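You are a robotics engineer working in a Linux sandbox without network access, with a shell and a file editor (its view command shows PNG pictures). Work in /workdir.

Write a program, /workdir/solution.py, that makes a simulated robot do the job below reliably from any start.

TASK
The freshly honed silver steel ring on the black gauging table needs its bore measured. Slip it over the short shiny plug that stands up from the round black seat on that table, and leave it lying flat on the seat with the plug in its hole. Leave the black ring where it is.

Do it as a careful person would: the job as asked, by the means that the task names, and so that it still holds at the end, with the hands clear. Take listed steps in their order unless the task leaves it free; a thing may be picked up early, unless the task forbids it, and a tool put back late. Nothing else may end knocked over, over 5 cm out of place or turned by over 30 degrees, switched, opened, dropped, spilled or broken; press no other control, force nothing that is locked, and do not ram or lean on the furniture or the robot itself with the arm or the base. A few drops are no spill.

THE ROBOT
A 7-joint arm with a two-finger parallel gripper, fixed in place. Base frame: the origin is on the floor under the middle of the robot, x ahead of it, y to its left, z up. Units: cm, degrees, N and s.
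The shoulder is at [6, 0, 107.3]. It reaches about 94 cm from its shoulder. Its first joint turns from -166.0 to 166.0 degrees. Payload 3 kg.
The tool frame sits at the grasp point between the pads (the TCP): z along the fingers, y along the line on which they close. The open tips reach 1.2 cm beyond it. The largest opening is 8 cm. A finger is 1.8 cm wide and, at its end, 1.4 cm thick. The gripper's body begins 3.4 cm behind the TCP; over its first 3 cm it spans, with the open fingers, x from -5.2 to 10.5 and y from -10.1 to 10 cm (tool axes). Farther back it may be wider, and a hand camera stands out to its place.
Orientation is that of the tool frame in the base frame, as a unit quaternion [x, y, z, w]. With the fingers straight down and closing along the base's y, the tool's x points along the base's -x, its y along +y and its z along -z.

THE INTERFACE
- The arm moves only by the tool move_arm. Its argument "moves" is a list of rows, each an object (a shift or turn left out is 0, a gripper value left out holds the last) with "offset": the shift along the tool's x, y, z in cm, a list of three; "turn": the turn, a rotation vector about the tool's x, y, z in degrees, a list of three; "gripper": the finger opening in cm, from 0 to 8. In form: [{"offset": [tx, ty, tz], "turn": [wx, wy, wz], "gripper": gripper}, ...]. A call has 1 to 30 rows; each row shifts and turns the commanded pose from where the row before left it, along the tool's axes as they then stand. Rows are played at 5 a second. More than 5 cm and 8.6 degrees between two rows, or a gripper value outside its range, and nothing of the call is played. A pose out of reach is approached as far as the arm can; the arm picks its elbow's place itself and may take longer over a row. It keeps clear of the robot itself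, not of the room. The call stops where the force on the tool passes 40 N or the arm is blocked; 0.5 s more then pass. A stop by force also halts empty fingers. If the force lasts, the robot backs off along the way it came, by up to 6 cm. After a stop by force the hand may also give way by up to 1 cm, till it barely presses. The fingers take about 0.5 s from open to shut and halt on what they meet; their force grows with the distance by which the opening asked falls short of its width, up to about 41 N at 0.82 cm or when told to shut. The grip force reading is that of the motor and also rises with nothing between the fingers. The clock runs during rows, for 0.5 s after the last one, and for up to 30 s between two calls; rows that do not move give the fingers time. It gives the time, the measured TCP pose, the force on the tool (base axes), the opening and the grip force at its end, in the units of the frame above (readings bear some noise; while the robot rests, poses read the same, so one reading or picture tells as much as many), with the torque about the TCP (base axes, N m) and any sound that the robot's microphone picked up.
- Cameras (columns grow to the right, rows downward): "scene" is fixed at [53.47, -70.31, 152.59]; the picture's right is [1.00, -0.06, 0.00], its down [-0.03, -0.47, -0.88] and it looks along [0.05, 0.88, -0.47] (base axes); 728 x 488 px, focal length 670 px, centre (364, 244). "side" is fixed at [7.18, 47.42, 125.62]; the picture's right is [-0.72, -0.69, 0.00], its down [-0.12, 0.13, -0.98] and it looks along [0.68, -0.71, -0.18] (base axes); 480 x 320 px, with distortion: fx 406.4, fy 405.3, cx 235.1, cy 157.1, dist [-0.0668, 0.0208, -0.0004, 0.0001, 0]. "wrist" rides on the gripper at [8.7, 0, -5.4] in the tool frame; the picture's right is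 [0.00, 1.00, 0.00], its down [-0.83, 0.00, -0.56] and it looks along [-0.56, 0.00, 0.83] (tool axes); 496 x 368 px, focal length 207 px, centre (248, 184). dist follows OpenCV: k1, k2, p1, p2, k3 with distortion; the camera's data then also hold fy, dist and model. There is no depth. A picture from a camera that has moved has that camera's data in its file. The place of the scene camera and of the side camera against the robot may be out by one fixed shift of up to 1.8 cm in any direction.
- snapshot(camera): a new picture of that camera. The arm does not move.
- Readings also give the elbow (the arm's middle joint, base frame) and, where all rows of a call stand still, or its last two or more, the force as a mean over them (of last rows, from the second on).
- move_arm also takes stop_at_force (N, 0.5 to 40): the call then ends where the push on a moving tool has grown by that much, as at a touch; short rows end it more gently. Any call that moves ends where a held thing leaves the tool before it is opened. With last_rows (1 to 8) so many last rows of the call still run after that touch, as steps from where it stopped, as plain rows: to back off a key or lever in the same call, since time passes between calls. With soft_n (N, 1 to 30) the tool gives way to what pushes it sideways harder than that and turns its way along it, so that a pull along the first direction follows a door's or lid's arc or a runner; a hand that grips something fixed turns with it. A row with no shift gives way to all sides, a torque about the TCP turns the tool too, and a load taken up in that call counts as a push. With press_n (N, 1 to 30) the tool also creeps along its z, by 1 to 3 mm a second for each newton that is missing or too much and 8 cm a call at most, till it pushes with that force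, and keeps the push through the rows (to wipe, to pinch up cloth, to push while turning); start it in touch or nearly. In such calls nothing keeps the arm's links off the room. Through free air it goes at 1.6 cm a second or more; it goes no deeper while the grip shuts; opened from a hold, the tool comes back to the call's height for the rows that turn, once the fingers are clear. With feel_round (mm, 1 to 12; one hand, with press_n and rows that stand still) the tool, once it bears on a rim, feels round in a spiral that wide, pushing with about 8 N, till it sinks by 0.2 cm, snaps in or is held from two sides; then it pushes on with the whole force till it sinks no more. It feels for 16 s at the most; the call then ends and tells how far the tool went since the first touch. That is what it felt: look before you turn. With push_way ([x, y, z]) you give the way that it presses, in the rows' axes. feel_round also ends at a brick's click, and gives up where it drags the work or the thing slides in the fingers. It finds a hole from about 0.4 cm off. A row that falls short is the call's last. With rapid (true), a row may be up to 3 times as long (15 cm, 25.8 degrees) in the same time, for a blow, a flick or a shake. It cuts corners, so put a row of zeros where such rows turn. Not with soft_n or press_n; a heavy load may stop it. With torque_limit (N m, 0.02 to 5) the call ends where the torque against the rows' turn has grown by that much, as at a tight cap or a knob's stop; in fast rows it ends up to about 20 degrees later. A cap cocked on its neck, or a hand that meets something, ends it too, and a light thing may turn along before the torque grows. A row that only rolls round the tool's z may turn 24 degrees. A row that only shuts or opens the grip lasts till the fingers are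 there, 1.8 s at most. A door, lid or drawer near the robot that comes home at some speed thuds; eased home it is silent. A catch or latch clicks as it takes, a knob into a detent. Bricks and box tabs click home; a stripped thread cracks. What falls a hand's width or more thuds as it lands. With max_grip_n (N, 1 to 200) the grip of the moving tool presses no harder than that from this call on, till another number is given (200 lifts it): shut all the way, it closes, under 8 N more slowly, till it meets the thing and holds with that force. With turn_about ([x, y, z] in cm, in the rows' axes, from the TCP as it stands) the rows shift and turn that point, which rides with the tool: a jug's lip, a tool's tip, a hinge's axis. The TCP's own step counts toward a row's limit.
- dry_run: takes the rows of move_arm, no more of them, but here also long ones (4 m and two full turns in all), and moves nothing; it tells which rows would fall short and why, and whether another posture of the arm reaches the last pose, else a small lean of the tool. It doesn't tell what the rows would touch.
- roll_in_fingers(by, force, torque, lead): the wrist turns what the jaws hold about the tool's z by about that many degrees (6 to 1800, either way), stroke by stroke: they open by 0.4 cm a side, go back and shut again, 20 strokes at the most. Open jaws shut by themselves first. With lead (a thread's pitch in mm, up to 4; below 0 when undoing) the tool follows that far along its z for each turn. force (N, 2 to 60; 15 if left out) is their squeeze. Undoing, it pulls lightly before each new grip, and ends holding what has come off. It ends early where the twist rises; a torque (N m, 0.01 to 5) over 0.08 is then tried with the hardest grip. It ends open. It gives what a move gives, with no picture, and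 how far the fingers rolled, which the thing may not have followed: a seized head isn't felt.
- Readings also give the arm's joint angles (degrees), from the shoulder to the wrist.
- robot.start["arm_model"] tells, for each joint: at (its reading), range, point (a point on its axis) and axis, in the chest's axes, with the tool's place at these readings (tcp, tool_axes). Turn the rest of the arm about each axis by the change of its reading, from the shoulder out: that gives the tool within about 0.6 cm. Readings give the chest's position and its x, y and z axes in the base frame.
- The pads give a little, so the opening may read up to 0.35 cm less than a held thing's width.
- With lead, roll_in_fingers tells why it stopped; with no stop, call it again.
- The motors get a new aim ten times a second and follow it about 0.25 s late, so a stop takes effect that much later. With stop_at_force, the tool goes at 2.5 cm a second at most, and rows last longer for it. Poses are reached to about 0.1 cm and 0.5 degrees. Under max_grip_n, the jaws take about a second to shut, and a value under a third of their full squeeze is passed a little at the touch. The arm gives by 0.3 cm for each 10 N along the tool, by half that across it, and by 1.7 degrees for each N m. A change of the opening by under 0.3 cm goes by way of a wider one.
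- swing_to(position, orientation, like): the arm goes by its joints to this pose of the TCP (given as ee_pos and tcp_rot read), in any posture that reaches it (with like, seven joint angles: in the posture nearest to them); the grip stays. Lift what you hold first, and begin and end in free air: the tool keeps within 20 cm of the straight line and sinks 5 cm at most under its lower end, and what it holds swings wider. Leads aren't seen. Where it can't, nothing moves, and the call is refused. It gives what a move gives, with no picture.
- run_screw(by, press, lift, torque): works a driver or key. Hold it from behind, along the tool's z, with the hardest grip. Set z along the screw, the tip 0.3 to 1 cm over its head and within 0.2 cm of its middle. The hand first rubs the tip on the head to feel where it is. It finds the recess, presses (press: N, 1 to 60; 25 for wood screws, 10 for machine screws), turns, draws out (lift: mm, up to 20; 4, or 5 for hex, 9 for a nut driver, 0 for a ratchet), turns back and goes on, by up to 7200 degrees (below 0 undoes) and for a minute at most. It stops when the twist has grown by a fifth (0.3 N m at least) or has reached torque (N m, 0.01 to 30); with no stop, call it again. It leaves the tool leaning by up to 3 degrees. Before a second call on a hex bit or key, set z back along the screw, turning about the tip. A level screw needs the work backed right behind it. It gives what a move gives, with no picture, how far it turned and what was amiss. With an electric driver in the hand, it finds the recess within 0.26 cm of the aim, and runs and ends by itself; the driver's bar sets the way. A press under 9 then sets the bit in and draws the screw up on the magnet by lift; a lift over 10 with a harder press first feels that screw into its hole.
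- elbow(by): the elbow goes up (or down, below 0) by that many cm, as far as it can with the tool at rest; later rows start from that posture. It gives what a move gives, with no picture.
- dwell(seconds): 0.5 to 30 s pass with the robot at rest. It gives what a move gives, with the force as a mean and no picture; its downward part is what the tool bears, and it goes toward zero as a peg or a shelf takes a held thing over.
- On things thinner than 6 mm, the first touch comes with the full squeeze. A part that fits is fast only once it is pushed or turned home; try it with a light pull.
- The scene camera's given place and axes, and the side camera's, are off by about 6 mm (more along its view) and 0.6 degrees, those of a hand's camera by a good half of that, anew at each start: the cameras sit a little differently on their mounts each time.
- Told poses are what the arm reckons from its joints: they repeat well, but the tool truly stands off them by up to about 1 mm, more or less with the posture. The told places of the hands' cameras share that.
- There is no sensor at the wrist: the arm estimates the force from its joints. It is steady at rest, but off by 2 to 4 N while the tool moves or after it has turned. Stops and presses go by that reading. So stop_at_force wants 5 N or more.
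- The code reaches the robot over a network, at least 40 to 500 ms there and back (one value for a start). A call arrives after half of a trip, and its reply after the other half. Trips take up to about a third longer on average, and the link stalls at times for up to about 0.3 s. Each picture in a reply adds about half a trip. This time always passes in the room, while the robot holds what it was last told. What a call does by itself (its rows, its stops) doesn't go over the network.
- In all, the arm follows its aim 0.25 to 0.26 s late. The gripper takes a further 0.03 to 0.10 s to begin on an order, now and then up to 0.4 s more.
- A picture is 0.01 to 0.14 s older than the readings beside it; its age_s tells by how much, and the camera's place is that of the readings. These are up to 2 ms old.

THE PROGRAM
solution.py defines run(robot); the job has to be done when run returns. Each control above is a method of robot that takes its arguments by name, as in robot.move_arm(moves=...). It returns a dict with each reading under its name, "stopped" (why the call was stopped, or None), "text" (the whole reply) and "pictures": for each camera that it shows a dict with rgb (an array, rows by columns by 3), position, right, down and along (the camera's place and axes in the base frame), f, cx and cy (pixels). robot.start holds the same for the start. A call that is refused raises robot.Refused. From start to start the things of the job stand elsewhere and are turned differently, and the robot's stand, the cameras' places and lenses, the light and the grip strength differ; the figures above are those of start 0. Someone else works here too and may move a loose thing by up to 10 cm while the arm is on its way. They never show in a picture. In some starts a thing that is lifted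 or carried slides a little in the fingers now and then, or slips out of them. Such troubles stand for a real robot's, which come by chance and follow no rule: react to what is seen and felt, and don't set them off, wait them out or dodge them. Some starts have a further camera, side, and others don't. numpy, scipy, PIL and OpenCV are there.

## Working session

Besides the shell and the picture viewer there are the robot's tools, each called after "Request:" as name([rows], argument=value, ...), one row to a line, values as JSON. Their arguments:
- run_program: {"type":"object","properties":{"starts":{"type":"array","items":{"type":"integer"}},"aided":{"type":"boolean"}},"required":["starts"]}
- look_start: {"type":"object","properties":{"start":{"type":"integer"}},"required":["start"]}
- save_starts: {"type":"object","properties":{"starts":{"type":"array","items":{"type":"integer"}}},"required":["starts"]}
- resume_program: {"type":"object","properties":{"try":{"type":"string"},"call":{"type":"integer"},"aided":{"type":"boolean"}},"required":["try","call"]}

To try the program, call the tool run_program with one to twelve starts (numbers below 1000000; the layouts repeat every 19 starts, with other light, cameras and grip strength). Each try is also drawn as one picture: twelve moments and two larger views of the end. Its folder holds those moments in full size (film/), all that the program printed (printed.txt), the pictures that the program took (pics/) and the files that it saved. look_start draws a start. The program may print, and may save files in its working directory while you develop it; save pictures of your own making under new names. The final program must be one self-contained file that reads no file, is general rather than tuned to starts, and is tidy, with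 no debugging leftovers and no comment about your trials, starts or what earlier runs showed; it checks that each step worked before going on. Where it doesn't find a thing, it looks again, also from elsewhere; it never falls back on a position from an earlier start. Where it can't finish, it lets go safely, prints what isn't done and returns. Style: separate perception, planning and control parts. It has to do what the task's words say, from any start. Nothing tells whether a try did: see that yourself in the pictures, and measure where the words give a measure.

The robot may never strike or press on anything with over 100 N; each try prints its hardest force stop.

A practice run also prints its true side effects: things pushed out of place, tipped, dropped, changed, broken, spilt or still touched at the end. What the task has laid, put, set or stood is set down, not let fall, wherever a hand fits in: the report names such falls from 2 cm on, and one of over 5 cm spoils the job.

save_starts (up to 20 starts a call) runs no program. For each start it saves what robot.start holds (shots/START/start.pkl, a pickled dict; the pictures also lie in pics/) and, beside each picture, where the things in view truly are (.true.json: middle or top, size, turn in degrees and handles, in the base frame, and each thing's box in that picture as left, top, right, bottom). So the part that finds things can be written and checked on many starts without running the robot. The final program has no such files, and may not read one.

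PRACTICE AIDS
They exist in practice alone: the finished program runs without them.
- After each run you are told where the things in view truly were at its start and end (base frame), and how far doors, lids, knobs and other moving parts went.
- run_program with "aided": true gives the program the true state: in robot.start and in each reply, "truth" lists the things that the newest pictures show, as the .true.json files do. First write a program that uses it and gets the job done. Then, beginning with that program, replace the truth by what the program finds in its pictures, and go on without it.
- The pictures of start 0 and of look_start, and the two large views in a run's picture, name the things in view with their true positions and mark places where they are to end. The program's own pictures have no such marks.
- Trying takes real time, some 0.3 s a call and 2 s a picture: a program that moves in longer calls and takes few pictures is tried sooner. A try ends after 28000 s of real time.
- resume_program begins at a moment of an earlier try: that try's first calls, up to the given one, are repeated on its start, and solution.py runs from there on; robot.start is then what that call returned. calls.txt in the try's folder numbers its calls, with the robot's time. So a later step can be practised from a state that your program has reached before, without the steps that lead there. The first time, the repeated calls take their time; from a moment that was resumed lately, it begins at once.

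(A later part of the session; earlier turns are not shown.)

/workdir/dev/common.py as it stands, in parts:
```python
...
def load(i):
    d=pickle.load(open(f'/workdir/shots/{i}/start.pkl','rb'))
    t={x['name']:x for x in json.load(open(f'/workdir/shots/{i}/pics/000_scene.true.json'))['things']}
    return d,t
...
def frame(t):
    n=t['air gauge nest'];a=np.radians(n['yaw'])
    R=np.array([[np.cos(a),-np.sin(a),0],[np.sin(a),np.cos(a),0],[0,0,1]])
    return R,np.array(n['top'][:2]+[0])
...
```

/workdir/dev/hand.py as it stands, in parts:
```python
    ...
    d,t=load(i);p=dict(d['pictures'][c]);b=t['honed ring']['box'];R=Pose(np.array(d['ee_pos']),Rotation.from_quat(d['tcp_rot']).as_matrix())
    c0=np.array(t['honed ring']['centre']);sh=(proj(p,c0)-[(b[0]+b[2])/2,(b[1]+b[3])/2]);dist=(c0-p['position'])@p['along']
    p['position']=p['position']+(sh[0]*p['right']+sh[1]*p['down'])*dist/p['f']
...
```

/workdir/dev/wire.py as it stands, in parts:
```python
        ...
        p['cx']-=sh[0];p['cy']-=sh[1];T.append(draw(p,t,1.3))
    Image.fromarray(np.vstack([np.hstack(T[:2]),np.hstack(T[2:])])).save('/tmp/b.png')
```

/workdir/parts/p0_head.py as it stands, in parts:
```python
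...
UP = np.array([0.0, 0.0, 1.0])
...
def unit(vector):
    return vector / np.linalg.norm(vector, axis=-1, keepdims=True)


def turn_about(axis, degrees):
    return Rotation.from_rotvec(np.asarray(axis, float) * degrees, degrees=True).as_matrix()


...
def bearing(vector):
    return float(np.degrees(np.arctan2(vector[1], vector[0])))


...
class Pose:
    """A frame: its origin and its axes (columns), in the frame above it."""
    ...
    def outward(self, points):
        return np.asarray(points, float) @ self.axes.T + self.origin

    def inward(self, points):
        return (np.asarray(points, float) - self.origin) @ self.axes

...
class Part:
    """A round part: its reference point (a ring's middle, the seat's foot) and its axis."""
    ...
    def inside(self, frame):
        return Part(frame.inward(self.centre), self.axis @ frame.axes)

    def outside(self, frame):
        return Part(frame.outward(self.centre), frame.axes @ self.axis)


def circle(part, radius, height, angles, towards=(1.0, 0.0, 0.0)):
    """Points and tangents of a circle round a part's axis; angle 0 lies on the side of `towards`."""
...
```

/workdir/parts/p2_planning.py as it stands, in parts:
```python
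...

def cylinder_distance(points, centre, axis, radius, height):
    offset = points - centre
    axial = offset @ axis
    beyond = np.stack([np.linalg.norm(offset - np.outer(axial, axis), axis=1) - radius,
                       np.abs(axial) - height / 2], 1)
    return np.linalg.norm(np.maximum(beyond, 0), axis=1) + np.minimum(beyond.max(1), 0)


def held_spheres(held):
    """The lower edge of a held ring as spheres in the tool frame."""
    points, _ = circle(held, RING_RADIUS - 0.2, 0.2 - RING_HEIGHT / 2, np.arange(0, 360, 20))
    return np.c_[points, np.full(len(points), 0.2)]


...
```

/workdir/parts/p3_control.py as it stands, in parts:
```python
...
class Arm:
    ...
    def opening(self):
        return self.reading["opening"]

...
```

```bash
cd /workdir/parts; cat > p1_perception.py <<'EOF'


# ----------------------------------------------------------------------------
# Perception
# ----------------------------------------------------------------------------

@dataclass(frozen=True)
class Shape:
    """A body of revolution: its circular edges (radius, height) and its solids (radius, bottom, top)."""
    edges: tuple
    solids: tuple
    face_edges: int     # so many of the first edges are seen all round from above


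RING = Shape(edges=((2.97, 1.08), (1.43, 1.08), (2.99, -1.08)), solids=((3.0, -1.1, 1.1),), face_edges=2)
SEAT = Shape(edges=((1.05, 4.98), (3.3, 2.7), (4.35, 2.7), (4.95, 1.97), (5.0, 0.0)),
             solids=((5.0, 0.0, 2.0), (4.35, 2.0, 2.7), (1.36, 2.0, 4.3), (1.1, 4.3, 5.0)), face_edges=4)
MOUNT_SPREAD = np.array([0.3, 0.3, 0.3, 0.35, 0.35, 0.35])     # of the hand camera: shift and turn


@dataclass(frozen=True, eq=False)
class View:
    """A picture with its camera; for the hand camera also the tool's pose and opening."""
    camera: Pose
    focal: np.ndarray
    centre: np.ndarray
    distortion: tuple
    rgb: np.ndarray
    gradient: np.ndarray
    grain: float
    tool: Pose = None
    opening: float = 0.0

    @staticmethod
    def of(picture, tool=None, opening=0.0):
        rgb = np.asarray(picture["rgb"], np.float32)[..., :3]
        grey = cv2.GaussianBlur(np.log(rgb.mean(2) + 15), (0, 0), 0.7)
        gradient = np.array(np.gradient(grey)[::-1])
        axes = np.column_stack([picture["right"], picture["down"], picture["along"]])
        return View(Pose(np.array(picture["position"], float), Rotation.from_matrix(axes).as_matrix()),
                    np.array([picture["f"], picture.get("fy", picture["f"])]),
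                    np.array([picture["cx"], picture["cy"]]) - 0.5, tuple(picture.get("dist", ())), rgb, gradient,
                    0.01 + 1.5 * float(np.median(np.hypot(*gradient))), tool, opening)

    def remounted(self, mount):
        """The same view with the camera shifted and turned along its own axes."""
        return replace(self, camera=Pose(self.camera.outward(mount[:3]), self.camera.axes @ turn_about(mount[3:], 1)))

    def project(self, points):
        local = self.camera.inward(points)
        flat = local[..., :2] / np.maximum(local[..., 2:], 0.1)
        if self.distortion:
            k1, k2, _, _, k3 = self.distortion
            square = np.minimum((flat ** 2).sum(-1, keepdims=True), 1)
            flat = flat * (1 + square * (k1 + square * (k2 + square * k3)))
        return self.centre + self.focal * flat

    def normals(self, points, tangents):
        """Pixels of points on an edge, and the edge's normals there."""
        pixels = self.project(points)
        along = unit(self.project(points + 0.01 * tangents) - pixels + 1e-12)
        return pixels, along[..., ::-1] * [1, -1]

    def sample(self, image, pixels, order=1):
        return map_coordinates(image, [pixels[..., 1], pixels[..., 0]], order=order)

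    def shows(self, points):
        """Which points lie in the picture and not behind the gripper."""
        pixels = self.project(points)
        shown = ((pixels > 2) & (pixels < np.array(self.rgb.shape[1::-1]) - 3)).all(-1)
        if self.tool is not None:
            eye, local = self.tool.inward(self.camera.origin), self.tool.inward(points)
            for face in (0.9, -0.9):
                share = (eye[0] - face) / np.maximum(eye[0] - local[..., 0], 1e-6)
                y, z = (eye[k] + share * (local[..., k] - eye[k]) for k in (1, 2))
                shown &= (share > 1) | ~(((np.abs(y) > self.opening / 2) & (z < 1.4)) | (z < -3))
        return shown

    def edge_evidence(self, points, tangents, blur=0.0):
        """For each point, from -1 to 1, how clearly an edge runs along its tangent."""
        across, down = self.gradient
        fields = np.array([across ** 2 - down ** 2, 2 * across * down]) / (across ** 2 + down ** 2 + self.grain ** 2)
        if blur:
            fields = [cv2.GaussianBlur(field, (0, 0), blur) for field in fields]
        pixels, normal = self.normals(points, tangents)
        x, y = normal[..., 0], normal[..., 1]
        return self.sample(fields[0], pixels) * (x * x - y * y) + self.sample(fields[1], pixels) * 2 * x * y

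    def nearest_edges(self, points, tangents, window):
        """The strongest edge near each point: its pixel, its normal and a weight."""
        pixels, normal = self.normals(points, tangents)
        steps = np.linspace(-2 * window - 1, 2 * window + 1, 61)
        line = pixels[:, None] + steps[:, None] * normal[:, None]
        slope = sum(self.sample(self.gradient[k], line) * normal[:, k:k + 1] for k in (0, 1))
        energy = slope ** 2 @ np.exp(-0.5 * ((steps[:, None] - steps) / 0.7) ** 2) * (steps[1] - steps[0]) / 1.75
        best = np.argmax(energy * np.exp(-0.5 * (steps / window) ** 2), axis=1)
        peak = energy[np.arange(len(best)), best]
        return pixels + steps[best, None] * normal, normal, peak / (peak + self.grain ** 2)


def cylinder_distance(points, centre, axis, radius, height):
    offset = points - centre
    axial = offset @ axis
    beyond = np.stack([np.linalg.norm(offset - axial[..., None] * axis, axis=-1) - radius,
                       np.abs(axial) - height / 2], -1)
    return np.linalg.norm(np.maximum(beyond, 0), axis=-1) + np.minimum(beyond.max(-1), 0)


def outline(shape, part, edges=slice(None), spacing=0.35):
    """Points and tangents all round the edges of a part."""
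    circles = [circle(part, radius, height, np.linspace(0, 360, int(6.3 * np.sqrt(3 * radius) / spacing), False))
               for radius, height in shape.edges[edges]]
    return tuple(np.vstack(column) for column in zip(*circles))


def in_sight(view, points, bodies):
    """Which points the view shows, with none of the bodies (shape, part) in the way."""
    rays = points[:, None] + unit(view.camera.origin - points)[:, None] * np.geomspace(0.25, 9, 16)[:, None]
    seen = view.shows(points)
    for shape, part in bodies:
        for radius, bottom, top in shape.solids:
            middle = part.centre + part.axis * (bottom + top) / 2
            seen &= cylinder_distance(rays, middle, part.axis, radius, top - bottom).min(1) > -0.02
    return seen


def nudged(part, change):
    """The part shifted by the first three numbers and tipped by the last two."""
    _, sides = circle(part, 1, 0, np.array([0, 90]))
    return Part(part.centre + change[:3], unit(part.axis + np.radians(change[3:]) @ sides))


def fit_edges(views, bodies, spreads, windows, mount_spread=np.zeros(6), others=()):
    """Move the bodies (shape, part), and with a mount spread the camera too, until their edges lie on the pictures'.

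    The spreads say how far each body may shift and tip. Returns the parts and the change of the mount.
    """
    spread = np.concatenate([mount_spread, *spreads])
    free = np.flatnonzero(spread)

    def unpack(scaled):
        change = np.zeros(len(spread))
        change[free] = scaled * spread[free]
        return [nudged(part, change[6 + 5 * k:11 + 5 * k]) for k, (_, part) in enumerate(bodies)], change[:6]

    def misfit(scaled, matches):
        parts, mount = unpack(scaled)
        points = [outline(shape, part)[0] for (shape, _), part in zip(bodies, parts)]
        points = np.vstack(points)
        gaps = [((view.remounted(mount).project(points[seen]) - pixels) * normals).sum(1) * weights
                for view, seen, pixels, normals, weights in matches]
        return np.concatenate(gaps + [scaled])

    scaled = np.zeros(len(free))
    for window in windows:
        parts, mount = unpack(scaled)
        placed = [(shape, part) for (shape, _), part in zip(bodies, parts)]
        points, tangents = (np.vstack(column) for column in zip(*(outline(*body) for body in placed)))
        matches = []
        for view in views:
            seen = in_sight(view.remounted(mount), points, [*placed, *others])
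            matches.append((view, seen, *view.remounted(mount).nearest_edges(points[seen], tangents[seen], window)))
        scaled = least_squares(misfit, scaled, args=(matches,), loss="cauchy", f_scale=0.4 * window, max_nfev=6).x
    return unpack(scaled)


def support(views, shape, part, others=()):
    """How well the pictures bear a part out, up to 1; little if they show little of it."""
    points, tangents = outline(shape, part)
    evidence = []
    for view in views:
        seen = in_sight(view, points, [(shape, part), *others])
        evidence.append(view.edge_evidence(points[seen], tangents[seen], blur=0.6))
    evidence = np.concatenate(evidence)
    return evidence.sum() / max(len(evidence), 0.35 * len(points))


def search(view, shape, centres, step, axis=UP, count=5):
    """The places in a grid (rows, columns, 3) where the top of the shape fits the picture best."""
    points, tangents = outline(shape, Part(np.zeros(3), axis), slice(shape.face_edges), spacing=0.7)
    shown = view.shows(centres + points.mean(0))
    if not shown.any():
        return []
    scale = view.focal[0] / np.median(np.linalg.norm(centres[shown] - view.camera.origin, axis=1))
    scores = np.full(shown.shape, -1.0)
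    scores[shown] = view.edge_evidence(centres[shown][:, None] + points, tangents, blur=0.35 * step * scale).mean(1)
    peaks = np.argwhere(shown & (scores == maximum_filter(scores, int(2 / step))))
    ranked = sorted(((scores[row, column], row, column) for row, column in peaks), reverse=True)
    return [(score, Part(centres[row, column], axis)) for score, row, column in ranked[:count]]


def grid(frame, first, second, height, step):
    """Points of a level grid in a frame, from the ranges of its first two axes."""
    u, v = np.meshgrid(np.arange(*first, step), np.arange(*second, step), indexing="ij")
    return frame.outward(np.stack([u, v, np.full_like(u, height)], -1))
EOF
python3 - <<'EOF'
import re
s=open('p2_planning.py').read()
a=s.index('def cylinder_distance');b=s.index('def held_spheres')
open('p2_planning.py','w').write(s[:a]+s[b:])
EOF
cat > ../dev/lib.py <<'EOF'
import pickle,json,glob,sys,time,os
src=''.join(open(f'/workdir/parts/{n}.py').read() for n in ('p0_head','p1_perception','p2_planning','p3_control'))
open('/tmp/core.py','w').write(src);sys.path.insert(0,'/tmp')
from core import *
import core
np.set_printoptions(precision=2,suppress=True,linewidth=200)
def shot(i):
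    d=pickle.load(open(f'/workdir/shots/{i}/start.pkl','rb'))
    t={x['name']:x for x in json.load(open(f'/workdir/shots/{i}/pics/000_scene.true.json'))['things']}
    return d,t
def station_of(t):
    n=t['air gauge nest'];return Pose(np.array(n['top'])-UP*2,turn_about(UP,n['yaw']+22))
def tool_of(r): return Pose(np.array(r['ee_pos'],float),Rotation.from_quat(r['tcp_rot']).as_matrix())
def log(path):
    L=pickle.load(open(path,'rb'));return {e['tag']:(View.of(e['pic'],tool_of(e['reading']),e['reading']['opening']),e['truth']) for e in L}
LOGS=sorted(glob.glob('/workdir/runs/008_*/log.pkl'))
def draw(view,bodies,zoom=3,box=None,g=.6):
    im=(255*(view.rgb[...,::-1]/255)**g).astype(np.uint8);im=cv2.resize(im,None,fx=zoom,fy=zoom,interpolation=cv2.INTER_CUBIC);A=[]
    for s,p in bodies:
        P,_=outline(s,p);P=P[in_sight(view,P,bodies)];uv=(view.project(P)+.5)*zoom-.5;A.append(uv)
        for x,y in uv: cv2.circle(im,(int(round(x)),int(round(y))),1,(0,0,255) if s is RING else (0,255,0),-1)
    if box:
        A=np.vstack(A);c=((A.min(0)+A.max(0))/2).astype(int);im=cv2.getRectSubPix(im,box,(int(c[0]),int(c[1])))
    return im
def sheet(T,n,path='/tmp/a.png'):
    T=list(T)
    while len(T)%n:T.append(0*T[0])
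    cv2.imwrite(path,np.vstack([np.hstack(T[k:k+n]) for k in range(0,len(T),n)]))
EOF
cat > ../dev/t_bundle.py <<'EOF'
from lib import *
out={}
for f in LOGS:
    L=log(f);V=[L[f'view{k}'][0] for k in range(5)];T={};[T.update(L[f'view{k}'][1]) for k in range(5)]
    st=station_of(T);ring=Part(np.array(T['honed ring']['centre']),UP);seat=Part(st.origin,UP)
    t0=time.time()
    (s,r),m=fit_edges(V,[(SEAT,seat),(RING,ring)],[[2,2,2,0,0]]*2,[5,4,3,3,2,2,1.5,1.2,1,1],MOUNT_SPREAD)
    W=[v.remounted(m) for v in V]
    print(f[-16:-8],m,s.centre-seat.centre,r.centre-ring.centre,'sup',np.array([support([v],SEAT,s,[(RING,r)]) for v in W]),np.array([support([v],RING,r,[(SEAT,s)]) for v in W]),round(V[1].grain,3),round(time.time()-t0,1))
    out[f]=(m,s.centre,r.centre)
pickle.dump(out,open('/tmp/cal.pkl','wb'))
EOF
cd ../dev; python3 t_bundle.py
```

```text
_start21 [ 0.14  0.35  0.11  0.39 -0.24 -0.29] [-0.18 -0.01 -0.05] [-0.18  0.13  0.2 ] sup [0.45 0.49 0.48 0.55 0.52] [0.69 0.79 0.65 0.81 0.82] 0.045 1.7
_start24 [ 0.22  0.15  0.28 -0.06 -0.41  0.13] [ 0.17  0.13 -0.16] [0.09 0.13 0.15] sup [0.43 0.45 0.44 0.55 0.49] [0.65 0.79 0.54 0.74 0.87] 0.042 1.8
_start25 [ 0.01 -0.09 -0.14  0.07 -0.15 -0.08] [-0.05 -0.13 -0.26] [-0.16 -0.12  0.03] sup [0.51 0.48 0.5  0.63 0.54] [0.71 0.79 0.64 0.83 0.85] 0.034 1.8
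_start26 [ 0.03  0.08  0.23  0.33 -0.04  0.05] [ 0.09 -0.25 -0.31] [-0.02 -0.29 -0.01] sup [0.53 0.51 0.5  0.62 0.55] [0.72 0.84 0.65 0.8  0.88] 0.035 1.9
_start27 [-0.24  0.02  0.39  0.43 -0.63  0.22] [-0.21  0.03 -0.11] [-0.31  0.06  0.15] sup [0.52 0.49 0.49 0.57 0.55] [0.72 0.86 0.6  0.76 0.87] 0.037 1.9
_start28 [ 0.04  0.01  0.89 -0.02 -0.21  0.24] [-0.07  0.11 -0.32] [-0.2   0.21 -0.05] sup [0.47 0.48 0.47 0.5  0.53] [0.72 0.81 0.62 0.74 0.83] 0.049 1.7
_start29 [ 0.14  0.12 -0.52 -0.06 -0.06 -0.05] [ 0.15 -0.07 -0.13] [0.13 0.07 0.13] sup [0.55 0.53 0.45 0.62 0.57] [0.73 0.85 0.63 0.82 0.89] 0.035 1.6
_start30 [-0.26  0.13  0.06  0.18 -0.09  0.41] [ 0.29  0.01 -0.12] [0.21 0.09 0.16] sup [0.5  0.5  0.51 0.57 0.55] [0.73 0.85 0.62 0.73 0.86] 0.038 1.5
_start31 [0.25 0.49 0.15 0.16 0.09 0.02] [ 0.01  0.08 -0.11] [-0.08  0.14  0.16] sup [0.56 0.48 0.52 0.63 0.55] [0.72 0.87 0.64 0.76 0.88] 0.033 1.6
_start32 [ 0.06  0.01 -1.06  0.35 -0.04  0.24] [-0.08  0.01 -0.15] [-0.25  0.04  0.11] sup [0.52 0.53 0.46 0.58 0.59] [0.77 0.83 0.64 0.77 0.86] 0.035 1.6
_start33 [-0.14 -0.18  0.18  0.   -0.26  0.38] [ 0.09  0.04 -0.22] [0.02 0.09 0.12] sup [0.43 0.44 0.44 0.52 0.48] [0.63 0.8  0.5  0.65 0.82] 0.044 1.5
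_start34 [ 0.16  0.2  -0.59  0.21 -0.25  0.07] [-0.14 -0.22  0.05] [-0.12 -0.18  0.3 ] sup [0.53 0.52 0.49 0.62 0.54] [0.7  0.84 0.56 0.74 0.87] 0.033 1.6
```

```bash
cd /workdir/dev; cat > t_prof.py <<'EOF'
from lib import *
cal=pickle.load(open('/tmp/cal.pkl','rb'))
# calibrate on ring + plug top only, then map evidence for the seat profile
PL=Shape(((1.05,5.0),),SEAT.solids,1)
rs=np.arange(.8,5.4,.025);zs=np.arange(5.6,-.5,-.025);E=np.zeros((2,len(zs),len(rs)));n=0
for f in LOGS[::2]:
    L=log(f);V=[L[f'view{k}'][0] for k in range(5)];m,s,r=cal[f]
    (s,r),m2=fit_edges([v.remounted(m) for v in V],[(PL,Part(s,UP)),(RING,Part(r,UP))],[[2,2,2,0,0]]*2,[3,2,2,1.5,1.2,1,1],MOUNT_SPREAD)
    print(f,m+m2,'plug top above ring foot',(s.centre[2]+5-r.centre[2]+1.1).round(2))
    c=np.r_[s.centre[:2],r.centre[2]-1.1]
    for v in V[1:]:
        v=v.remounted(m).remounted(m2);a0=bearing(v.camera.origin-c)
        for i,A in enumerate([np.arange(-80,81,8),np.r_[np.arange(80,160,8),-np.arange(80,160,8)]]):
            R,Z,A=np.meshgrid(rs,zs,np.radians(a0+A));P=c+np.stack([R*np.cos(A),R*np.sin(A),Z],-1);Tn=np.stack([-np.sin(A),np.cos(A),0*A],-1)
            E[i]+=v.edge_evidence(P,Tn).mean(-1)
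        n+=1
E/=n;T=[]
for e in [E[0],E[1],E.mean(0)]:
    T.append(cv2.resize(cv2.applyColorMap((np.clip(e/e.max(),0,1)*255).astype(np.uint8),cv2.COLORMAP_TURBO),None,fx=3,fy=3))
    print([(round(float(rs[j]),2),round(float(zs[i]),2),round(float(e[i,j]),2)) for i,j in np.argwhere((e==maximum_filter(e,7))&(e>.3))])
sheet(T,3)
T=[]
for f in LOGS[:3]:
    L=log(f);m,s,r=cal[f]
    for k in ('view1','view3','hover'): T.append(draw(L[k][0].remounted(m),[(SEAT,Part(s,UP))],4,(640,560)))
sheet(T,3,'/tmp/b.png')
EOF
python3 t_prof.py
```

```text
/workdir/runs/008_start21/log.pkl [ 0.12  0.32  0.2   0.39 -0.17 -0.24] plug top above ring foot 4.71
/workdir/runs/008_start25/log.pkl [ 0.01 -0.04 -0.13  0.18 -0.15 -0.09] plug top above ring foot 4.7
/workdir/runs/008_start27/log.pkl [-0.23  0.02  0.4   0.44 -0.64  0.14] plug top above ring foot 4.8
/workdir/runs/008_start29/log.pkl [ 0.15  0.09 -0.47 -0.1  -0.07 -0.2 ] plug top above ring foot 4.72
/workdir/runs/008_start31/log.pkl [ 0.26  0.5   0.16  0.17  0.04 -0.09] plug top above ring foot 4.77
/workdir/runs/008_start33/log.pkl [-0.16 -0.12  0.23  0.18 -0.31  0.45] plug top above ring foot 4.74
[(1.03, 4.7, 0.49), (5.38, 3.65, 0.31), (5.38, 2.65, 0.39), (4.78, 2.5, 0.56), (3.33, 2.45, 0.44), (1.05, 2.27, 0.46), (4.25, 2.27, 0.77), (4.85, 1.97, 0.71), (1.43, 1.95, 0.45), (4.4, 1.92, 0.78), (4.28, 1.77, 0.79), (4.88, 1.62, 0.75), (3.45, 0.17, 0.34), (2.75, -0.0, 0.31), (4.95, -0.03, 0.6), (2.83, -0.1, 0.31), (3.18, -0.15, 0.34), (2.43, -0.45, 0.31)]
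[(1.1, 4.7, 0.77), (3.33, 2.65, 0.69), (4.25, 2.6, 0.37), (3.28, 2.3, 0.63), (4.73, 2.25, 0.31), (3.15, 1.97, 0.45)]
[(1.05, 4.72, 0.62), (3.38, 2.6, 0.55), (4.28, 2.57, 0.5), (4.43, 2.42, 0.53), (3.28, 2.3, 0.53), (4.1, 2.07, 0.45), (3.13, 2.02, 0.4), (4.85, 2.0, 0.47), (4.35, 1.85, 0.52), (4.88, 1.65, 0.5), (5.0, 0.05, 0.39)]
```

View /tmp/a.png

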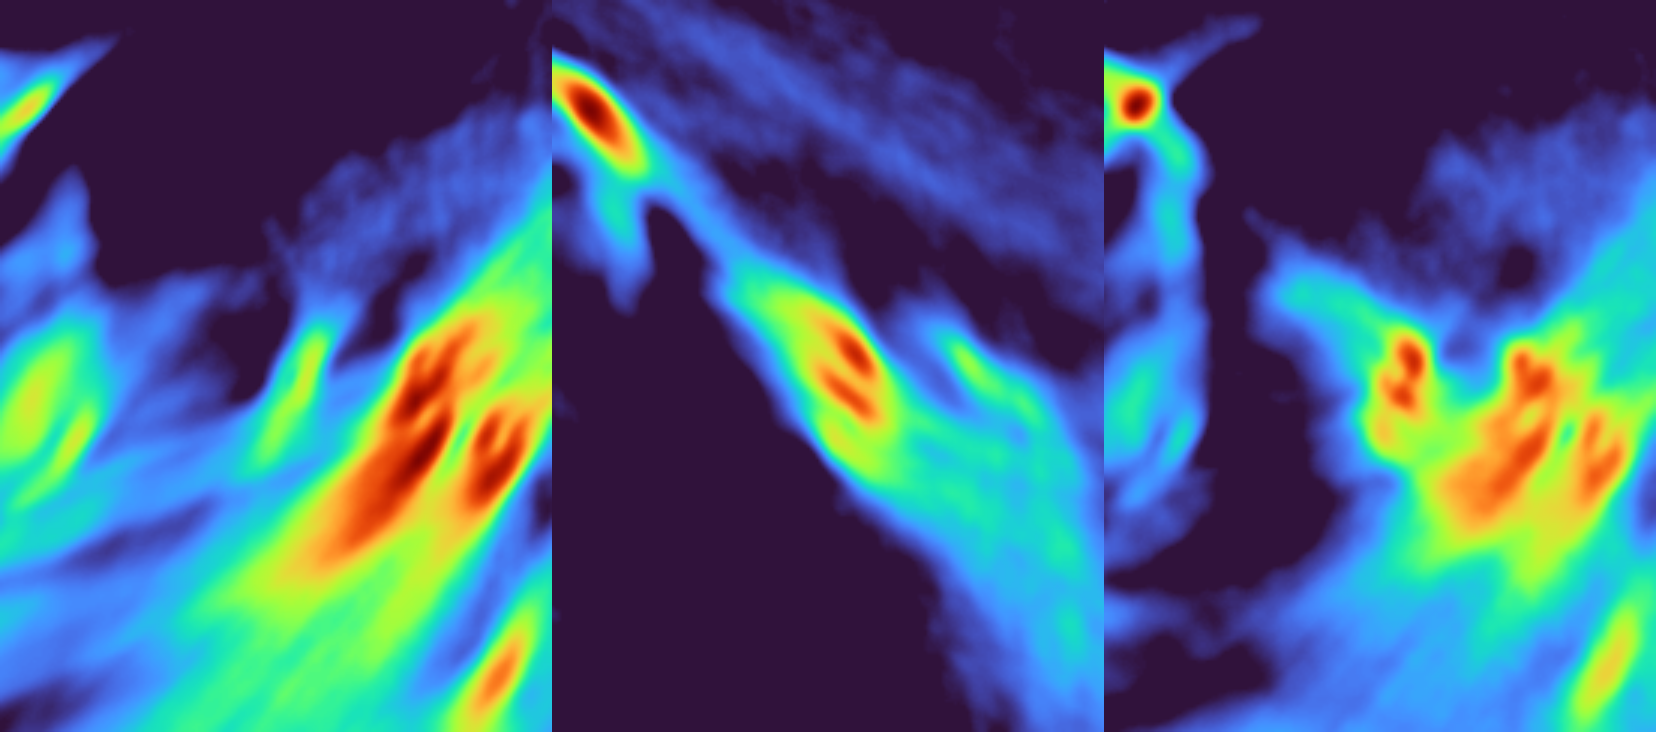

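View /tmp/b.png

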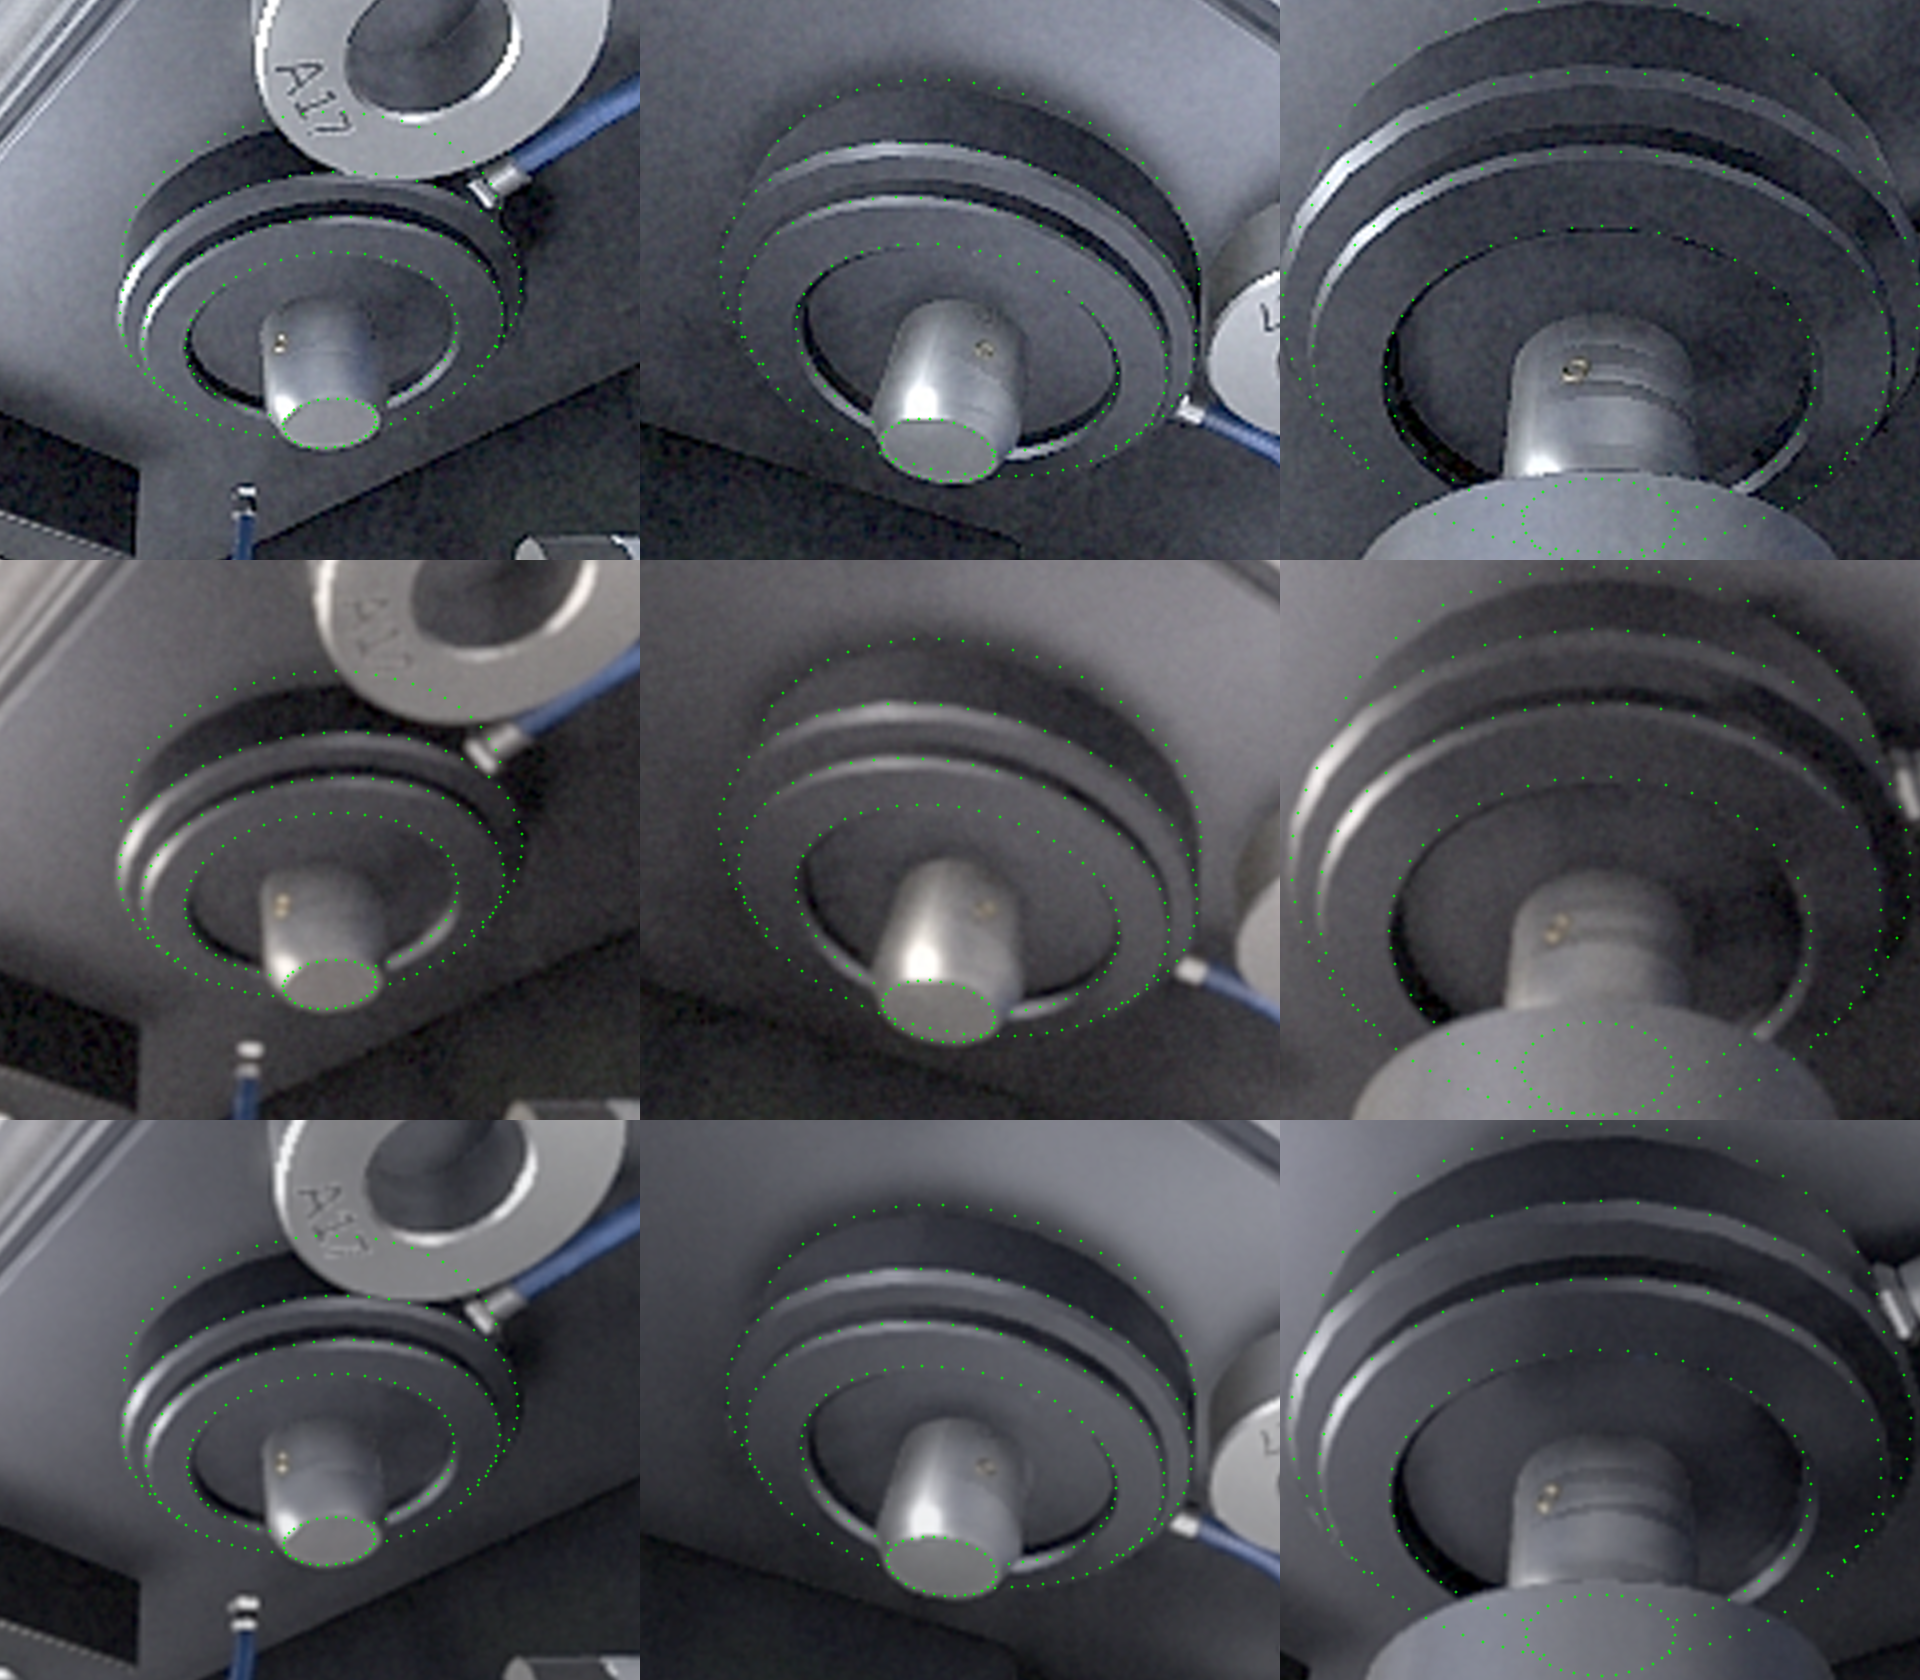

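```bash
cd /workdir/parts; python3 - <<'EOF'
s=open('p1_perception.py').read()
a=s.index('SEAT = Shape');b=s.index('MOUNT_SPREAD =')
s=s[:a]+'''SEAT = Shape(edges=((1.06, 4.76), (3.33, 2.55), (4.36, 2.53), (4.93, 1.93), (5.0, 0.03)),
             solids=((5.0, 0.0, 1.95), (4.4, 2.0, 2.55), (1.38, 2.0, 4.3), (1.1, 4.3, 4.76)), face_edges=4)
'''+s[b:]
open('p1_perception.py','w').write(s)
EOF
cd ../dev; python3 t_bundle.py | cut -c1-110; cat > t_hand.py <<'EOF'
from lib import *
cal=pickle.load(open('/tmp/cal.pkl','rb'));IM=[]
for f in LOGS:
    L=log(f);m,s,r=cal[f];seat=Part(s,UP);print(f[-16:-8]);held=None;ring=Part(r,UP)
    for k in L:
        if k.startswith('view'): continue
        v,T=L[k];v=v.remounted(m);st=station_of(L['view1'][1]);t=T.get('honed ring')
        if held is not None and k not in('open','up','away'): ring=held.outside(v.tool)
        (ring,),_=fit_edges([v],[(RING,ring)],[[.5,.5,.5,5,5]],[10,7,5,3,2,1.5,1.2,1,1],others=[(SEAT,seat)])
        if k=='grip' or held is not None: held=ring.inside(v.tool)
        (s2,),_=fit_edges([v],[(SEAT,seat)],[[.1,.1,.1,0,0]],[2,1.5,1,1],others=[(RING,ring)])
        X=unit(-v.tool.axes[:,0]*[1,1,0]);F=np.stack([X,np.cross(UP,X),UP],1)
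        tr=(np.array(t['centre'])-st.origin)@F if t else None
        if k in sys.argv[1:]: print(f'  {k:8s}',(ring.centre-s)@F,'true',tr,'tilt',np.degrees(ring.axis@F)[:2],t and t['tilt'],'seat',(s2.centre-s)@F,'held',ring.inside(v.tool).centre,round(support([v],RING,ring,[(SEAT,seat)]),2))
        if k=='gap-0.4': IM.append(draw(v,[(RING,ring)],4,(600,440)))
sheet(IM,3)
EOF
python3 t_hand.py above grip hover gap-0.8 open away
```

```text
_start21 [ 0.08  0.36  0.19  0.56 -0.12 -0.03] [-0.22  0.    0.09] [-0.18  0.11  0.16] sup [0.48 0.5  0.51 0.5
_start24 [ 0.12  0.38  0.3   0.67 -0.32  0.74] [ 0.26  0.12 -0.03] [0.15 0.11 0.18] sup [0.46 0.43 0.45 0.56 0
_start25 [-0.05  0.02 -0.1   0.45 -0.06  0.29] [-0.05 -0.13 -0.08] [-0.12 -0.13  0.04] sup [0.52 0.48 0.51 0.6
_start26 [-0.03  0.11  0.29  0.56  0.09  0.43] [ 0.11 -0.25 -0.21] [ 0.   -0.28 -0.04] sup [0.54 0.48 0.54 0.6
_start27 [-0.25 -0.01  0.42  0.49 -0.58  0.31] [-0.18  0.04 -0.05] [-0.31  0.07  0.09] sup [0.53 0.46 0.52 0.5
_start28 [-0.01  0.01  0.98  0.12 -0.12  0.47] [-0.09  0.11 -0.18] [-0.17  0.18 -0.09] sup [0.51 0.48 0.5  0.5
_start29 [ 0.1   0.18 -0.48  0.11 -0.01  0.07] [ 0.17 -0.07  0.04] [0.12 0.04 0.13] sup [0.56 0.52 0.48 0.63 0
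_start30 [-0.29  0.13  0.11  0.29 -0.04  0.53] [ 0.32  0.02 -0.02] [0.22 0.08 0.12] sup [0.52 0.5  0.53 0.55 0
_start31 [0.21 0.51 0.2  0.32 0.16 0.18] [ 0.05  0.09 -0.02] [-0.06  0.13  0.13] sup [0.56 0.48 0.54 0.61 0.53
_start32 [ 0.01  0.03 -0.97  0.53  0.05  0.5 ] [-0.1  -0.01 -0.02] [-0.23  0.02  0.07] sup [0.54 0.55 0.51 0.6
_start33 [-0.17 -0.22  0.25  0.08 -0.22  0.47] [ 0.1   0.05 -0.16] [0.03 0.07 0.04] sup [0.42 0.42 0.45 0.49 0
_start34 [ 0.05  0.37 -0.56  0.79 -0.13  0.62] [-0.08 -0.29  0.15] [-0.08 -0.25  0.29] sup [0.55 0.53 0.51 0.6
_start21
  above    [-6.89  4.26  1.22] true [-6.87  4.18  1.1 ] tilt [ 0.86 -0.06] 0 seat [ 0.07 -0.01  0.03] held [ 0.76 -0.1   3.02] 0.7
  grip     [-6.86  4.2   1.26] true [-6.87  4.18  1.1 ] tilt [ 0.6  -0.25] 0 seat [-0.02 -0.02  0.1 ] held [ 0.27 -0.13  0.83] 0.67
  hover    [-0.02 -0.01  7.26] true [-0.08 -0.06  7.1 ] tilt [ 0.84 -0.59] 0 seat [-0.02 -0.    0.02] held [ 0.27 -0.1   0.86] 0.6
  gap-0.8  [0.02 0.02 5.53] true [0.  0.  5.4] tilt [ 1.1  -0.49] 0 seat [0.01 0.08 0.07] held [ 0.31 -0.06  0.81] 0.63
  open     [ 0.13 -0.    3.24] true [0.  0.  3.1] tilt [ 0.17 -0.3 ] 0 seat [-0.02  0.04  0.1 ] held [ 0.14 -0.09  0.86] 0.59
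  away     [-0.2  -0.    3.23] true [0.  0.  3.1] tilt [-0.66 -0.26] 0 seat [ 0.02  0.04 -0.  ] held [-6.59  3.18 10.39] 0.73
_start24
  above    [-7.79  4.1   1.33] true [-7.74  4.16  1.1 ] tilt [1.44 0.49] 0 seat [ 0.02 -0.09  0.02] held [0.28 0.19 3.01] 0.7
  grip     [-7.74  4.05  1.34] true [-7.74  4.16  1.1 ] tilt [ 1.33 -0.36] 0 seat [-0.63 -0.14  0.22] held [-0.12  0.1   0.84] 0.65
  hover    [-0.02 -0.11  7.37] true [0.  0.  7.1] tilt [ 1.42 -0.72] 0 seat [0.03 0.03 0.06] held [-0.16  0.05  0.85] 0.67
  gap-0.8  [ 0.04 -0.14  5.64] true [ 0.01 -0.1   5.4 ] tilt [ 1.54 -0.77] 0 seat [0.09 0.02 0.06] held [-0.14  0.07  0.85] 0.73
  open     [-0.04 -0.06  3.28] true [0.  0.  3.1] tilt [-0.36 -0.13] 0 seat [-0.03 -0.06  0.19] held [-0.07  0.1   0.87] 0.64
  away     [-0.45 -0.11  3.42] true [0.  0.  3.1] tilt [-0.98 -0.95] 0 seat [ 0.04 -0.    0.01] held [-6.72  3.47 10.73] 0.76
_start25
  above    [-7.6   3.25  1.25] true [-7.55  3.26  1.1 ] tilt [1.1  0.28] 0 seat [ 0.06  0.   -0.01] held [ 0.77 -0.06  3.08] 0.75
  grip     [-7.55  3.13  1.25] true [-7.52  3.16  1.1 ] tilt [ 0.73 -0.46] 0 seat [-0.   -0.05  0.04] held [ 0.2  -0.24  0.99] 0.7
  hover    [-0.03 -0.07  7.13] true [ 0.02 -0.1   7.  ] tilt [ 0.85 -0.38] 0 seat [0.02 0.06 0.02] held [ 0.21 -0.17  0.98] 0.64
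  gap-0.8  [ 0.02 -0.02  5.47] true [0.  0.  5.3] tilt [ 0.52 -0.21] 0 seat [0.07 0.04 0.04] held [ 0.18 -0.19  1.01] 0.66
  open     [ 0.03 -0.01  3.21] true [0.  0.  3.1] tilt [-1.06  0.  ] 0 seat [0.12 0.03 0.06] held [ 0.23 -0.19  1.05] 0.57
  away     [-0.28 -0.08  3.31] true [0.  0.  3.1] tilt [-1.12 -0.54] 0 seat [0.04 0.01 0.03] held [-6.63  3.24 10.57] 0.78
_start26
  above    [-8.4   4.3   1.28] true [-8.32  4.38  1.1 ] tilt [-0.97 -0.43] 0 seat [-0.03 -0.03  0.08] held [ 0.53 -0.43  3.29] 0.74
  grip     [-8.4   4.54  1.33] true [-8.35  4.53  1.1 ] tilt [ 1.07 -0.4 ] 0 seat [-0.02 -0.02  0.04] held [ 0.18 -0.23  1.09] 0.72
  hover    [-0.03  0.06  7.4 ] true [0.06 0.08 7.2 ] tilt [ 1.51 -0.65] 0 seat [0.   0.06 0.07] held [ 0.19 -0.24  1.08] 0.7
  gap-0.8  [-0.04  0.01  5.62] true [0.06 0.08 5.4 ] tilt [ 1.57 -0.42] 0 seat [0.01 0.05 0.11] held [ 0.2  -0.22  1.03] 0.74
  open     [-0.15 -0.03  3.3 ] true [0.  0.  3.1] tilt [-0.51 -0.31] 0 seat [0.02 0.04 0.13] held [ 0.31 -0.22  1.03] 0.71
  away     [-0.31 -0.02  3.32] true [0.  0.  3.1] tilt [-1.21 -0.62] 0 seat [-0.01  0.04  0.06] held [-6.38  3.07 10.69] 0.75
_start27
  above    [-8.43  4.03  1.29] true [-8.26  4.03  1.1 ] tilt [-1.58  0.01] 0 seat [-0.34  0.11  0.22] held [0.79 0.02 3.03] 0.73
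  grip     [-8.45  4.07  1.35] true [-8.26  4.03  1.1 ] tilt [0.54 0.2 ] 0 seat [-0.03  0.07  0.09] held [0.43 0.03 0.8 ] 0.68
  hover    [-0.1   0.01  7.32] true [0.  0.  7.1] tilt [ 0.2  -0.11] 0 seat [-0.05  0.06  0.14] held [0.38 0.01 0.8 ] 0.67
  gap-0.8  [-0.13  0.05  5.61] true [0.1  0.01 5.3 ] tilt [ 0.46 -0.04] 0 seat [-0.03  0.09  0.15] held [0.44 0.05 0.77] 0.7
  open     [0.06 0.05 3.29] true [0.  0.  3.1] tilt [0.05 0.17] 0 seat [0.02 0.1  0.14] held [0.27 0.02 0.89] 0.58
  away     [-0.39  0.    3.39] true [0.  0.  3.1] tilt [-1.76 -0.28] 0 seat [-0.18  0.02  0.16] held [-6.31  3.54 10.31] 0.77
_start28
  above    [-9.02  4.21  1.23] true [-8.95  4.26  1.1 ] tilt [-0.69 -0.45] 0 seat [ 0.01 -0.02  0.05] held [ 0.76 -0.01  3.26] 0.71
  grip     [-9.08  4.34  1.29] true [-8.99  4.35  1.1 ] tilt [0.5  0.52] 0 seat [-0.55 -0.05  0.18] held [0.39 0.13 1.06] 0.6
  hover    [ 0.01 -0.12  7.37] true [ 0.11 -0.09  7.2 ] tilt [ 0.82 -0.39] 0 seat [-0.07  0.03  0.18] held [0.33 0.13 1.07] 0.64
  gap-0.8  [-0.03 -0.03  5.5 ] true [0.  0.  5.3] tilt [ 0.94 -0.38] 0 seat [-0.03  0.06  0.09] held [0.34 0.15 1.08] 0.67
  open     [0.12 0.02 3.24] true [0.  0.  3.1] tilt [ 0.51 -0.13] 0 seat [-0.04  0.03  0.13] held [0.23 0.16 1.24] 0.61
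  away     [-0.23 -0.02  3.22] true [0.  0.  3.1] tilt [-0.63 -0.34] 0 seat [-0.    0.03 -0.  ] held [-6.55  3.51 10.88] 0.74
_start29
  above    [-7.68  3.55  1.24] true [-7.57  3.54  1.1 ] tilt [0.38 0.93] 0 seat [ 0.05 -0.02  0.01] held [0.61 0.18 3.06] 0.73
  grip     [-7.63  3.51  1.26] true [-7.62  3.46  1.1 ] tilt [0.5  0.02] 0 seat [-0.01 -0.03  0.04] held [-0.02  0.13  0.96] 0.7
  hover    [-0.03 -0.17  7.04] true [ 0.01 -0.14  6.9 ] tilt [ 1.45 -0.46] 1 seat [0.01 0.02 0.02] held [0.07 0.06 1.16] 0.7
  gap-0.8  [ 0.02 -0.08  5.43] true [ 0.07 -0.07  5.3 ] tilt [ 1.62 -0.44] 1 seat [0.04 0.01 0.02] held [0.05 0.04 1.19] 0.74
  open     [ 0.21 -0.02  3.21] true [0.  0.  3.1] tilt [ 0.35 -0.05] 0 seat [0.04 0.03 0.09] held [-0.16  0.11  1.22] 0.58
  away     [-0.3  -0.06  3.27] true [0.  0.  3.1] tilt [-1.03 -0.4 ] 0 seat [ 0.09  0.03 -0.02] held [-6.75  3.41 10.61] 0.76
_start30
  above    [-9.21  4.55  1.26] true [-9.12  4.61  1.1 ] tilt [-1.19 -0.58] 0 seat [-0.2   0.02  0.14] held [0.29 0.11 3.09] 0.74
  grip     [-9.28  4.61  1.36] true [-9.12  4.61  1.1 ] tilt [0.63 0.12] 0 seat [-0.03  0.04  0.09] held [-0.08  0.19  0.89] 0.69
  hover    [-0.1  -0.07  7.24] true [0. 0. 7.] tilt [ 0.8  -0.72] 0 seat [-0.04  0.04  0.16] held [-0.18  0.1   0.89] 0.69
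  gap-0.8  [-0.08 -0.07  5.55] true [0.  0.  5.3] tilt [ 0.93 -0.73] 0 seat [-0.03  0.03  0.16] held [-0.15  0.06  0.9 ] 0.74
  open     [-0.06 -0.07  3.35] true [0.  0.  3.1] tilt [ 0.78 -0.3 ] 0 seat [-0.04  0.03  0.15] held [-0.18  0.04  0.89] 0.58
  away     [-0.39 -0.03  3.39] true [0.  0.  3.1] tilt [-1.28 -0.69] 0 seat [-0.04  0.02  0.07] held [-6.89  3.51 10.45] 0.79
_start31
  above    [-9.12  4.17  1.27] true [-8.97  4.22  1.1 ] tilt [-1.29 -0.36] 0 seat [-0.32  0.03  0.18] held [0.6  0.09 3.05] 0.77
  grip     [-9.12  4.24  1.29] true [-8.96  4.24  1.1 ] tilt [-1.11  0.52] 0 seat [-0.04  0.01  0.08] held [0.25 0.13 0.88] 0.68
  hover    [-0.09 -0.09  7.26] true [ 0.01 -0.1   7.  ] tilt [ 0.66 -0.51] 0 seat [-0.06  0.05  0.11] held [0.11 0.1  0.86] 0.7
  gap-0.8  [-0.1   0.03  5.56] true [0.1  0.01 5.3 ] tilt [ 1.18 -0.33] 0 seat [-0.04  0.08  0.1 ] held [0.2  0.14 0.85] 0.74
  open     [-0.23  0.    3.3 ] true [0.  0.  3.1] tilt [-0.78  0.06] 0 seat [0.03 0.04 0.08] held [0.29 0.12 0.81] 0.68
  away     [-0.35 -0.05  3.39] true [0.  0.  3.1] tilt [-1.55 -0.34] 0 seat [-0.01 -0.    0.05] held [-6.61  3.43 10.61] 0.81
_start32
  above    [-8.45  4.25  1.23] true [-8.35  4.33  1.1 ] tilt [-0.78 -0.5 ] 0 seat [-0.04 -0.04  0.07] held [ 0.65 -0.08  3.12] 0.77
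  grip     [-8.44  4.24  1.26] true [-8.31  4.25  1.1 ] tilt [0.17 0.78] 0 seat [-1.11 -0.06  0.37] held [ 0.26 -0.11  0.89] 0.67
  hover    [-0.02 -0.09  6.88] true [0.  0.  6.8] tilt [ 0.83 -0.14] 0 seat [-0.03  0.02  0.08] held [ 0.28 -0.12  1.24] 0.67
  gap-0.8  [-0.   -0.07  5.49] true [0.  0.  5.3] tilt [ 1.11 -0.21] 0 seat [-0.02  0.02  0.11] held [ 0.31 -0.11  1.19] 0.71
  open     [-0.13 -0.05  3.25] true [0.  0.  3.1] tilt [-0.42 -0.2 ] 0 seat [0.03 0.03 0.07] held [ 0.42 -0.13  1.15] 0.72
  away     [-0.27 -0.04  3.27] true [0.  0.  3.1] tilt [-0.71 -0.47] 0 seat [0.03 0.02 0.01] held [-6.61  3.46 10.52] 0.75
_start33
  above    [-1.04 10.99  1.34] true [-0.96 10.96  1.1 ] tilt [1.11 0.37] 0 seat [ 0.25 -0.17 -0.06] held [0.64 0.02 3.21] 0.63
  grip     [-1.   11.02  1.34] true [-0.96 10.96  1.1 ] tilt [ 0.35 -0.52] 0 seat [-0.2  -0.38  0.02] held [0.05 0.09 1.07] 0.59
  hover    [-0.46  0.06  7.23] true [0.14 0.03 6.4 ] tilt [-4.21 -0.18] 1 seat [-0.09  0.02  0.15] held [0.57 0.1  1.02] 0.38
  gap-0.8  [-0.14 -0.02  5.59] true [0.  0.  5.3] tilt [ 1.93 -0.37] 1 seat [-0.08  0.01  0.15] held [0.32 0.09 1.63] 0.62
  open     [0.08 0.04 3.3 ] true [0.  0.  3.1] tilt [ 0.38 -0.34] 0 seat [-0.09  0.03  0.16] held [0.11 0.1  1.76] 0.63
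  away     [-0.5  -0.06  3.47] true [0.  0.  3.1] tilt [-2.07 -0.54] 0 seat [-0.14 -0.03  0.13] held [-6.47  3.41 10.58] 0.75
_start34
  above    [-9.1   4.21  1.23] true [-9.06  4.28  1.1 ] tilt [-0.85 -0.37] 0 seat [-0.02 -0.06  0.01] held [ 0.21 -0.25  2.96] 0.76
  grip     [-9.05  4.23  1.27] true [-9.06  4.28  1.1 ] tilt [0.43 0.56] 0 seat [-0.05 -0.08  0.02] held [-0.23 -0.21  0.79] 0.69
  hover    [ 0.03 -0.14  7.24] true [ 0.01 -0.14  7.1 ] tilt [ 0.99 -0.71] 0 seat [0.02 0.05 0.  ] held [-0.18 -0.3   0.76] 0.7
  gap-0.8  [-0.04 -0.05  5.51] true [0.  0.  5.3] tilt [ 1.26 -0.54] 0 seat [0.05 0.04 0.05] held [-0.14 -0.28  0.72] 0.74
  open     [0.08 0.01 3.2 ] true [0.  0.  3.1] tilt [-0.82  0.52] 0 seat [-0.03 -0.02  0.13] held [-0.22 -0.23  0.83] 0.65
  away     [-0.43 -0.07  3.34] true [0.  0.  3.1] tilt [-0.87 -0.83] 0 seat [ 0.21  0.1  -0.11] held [-6.6   3.08 10.32] 0.79
```

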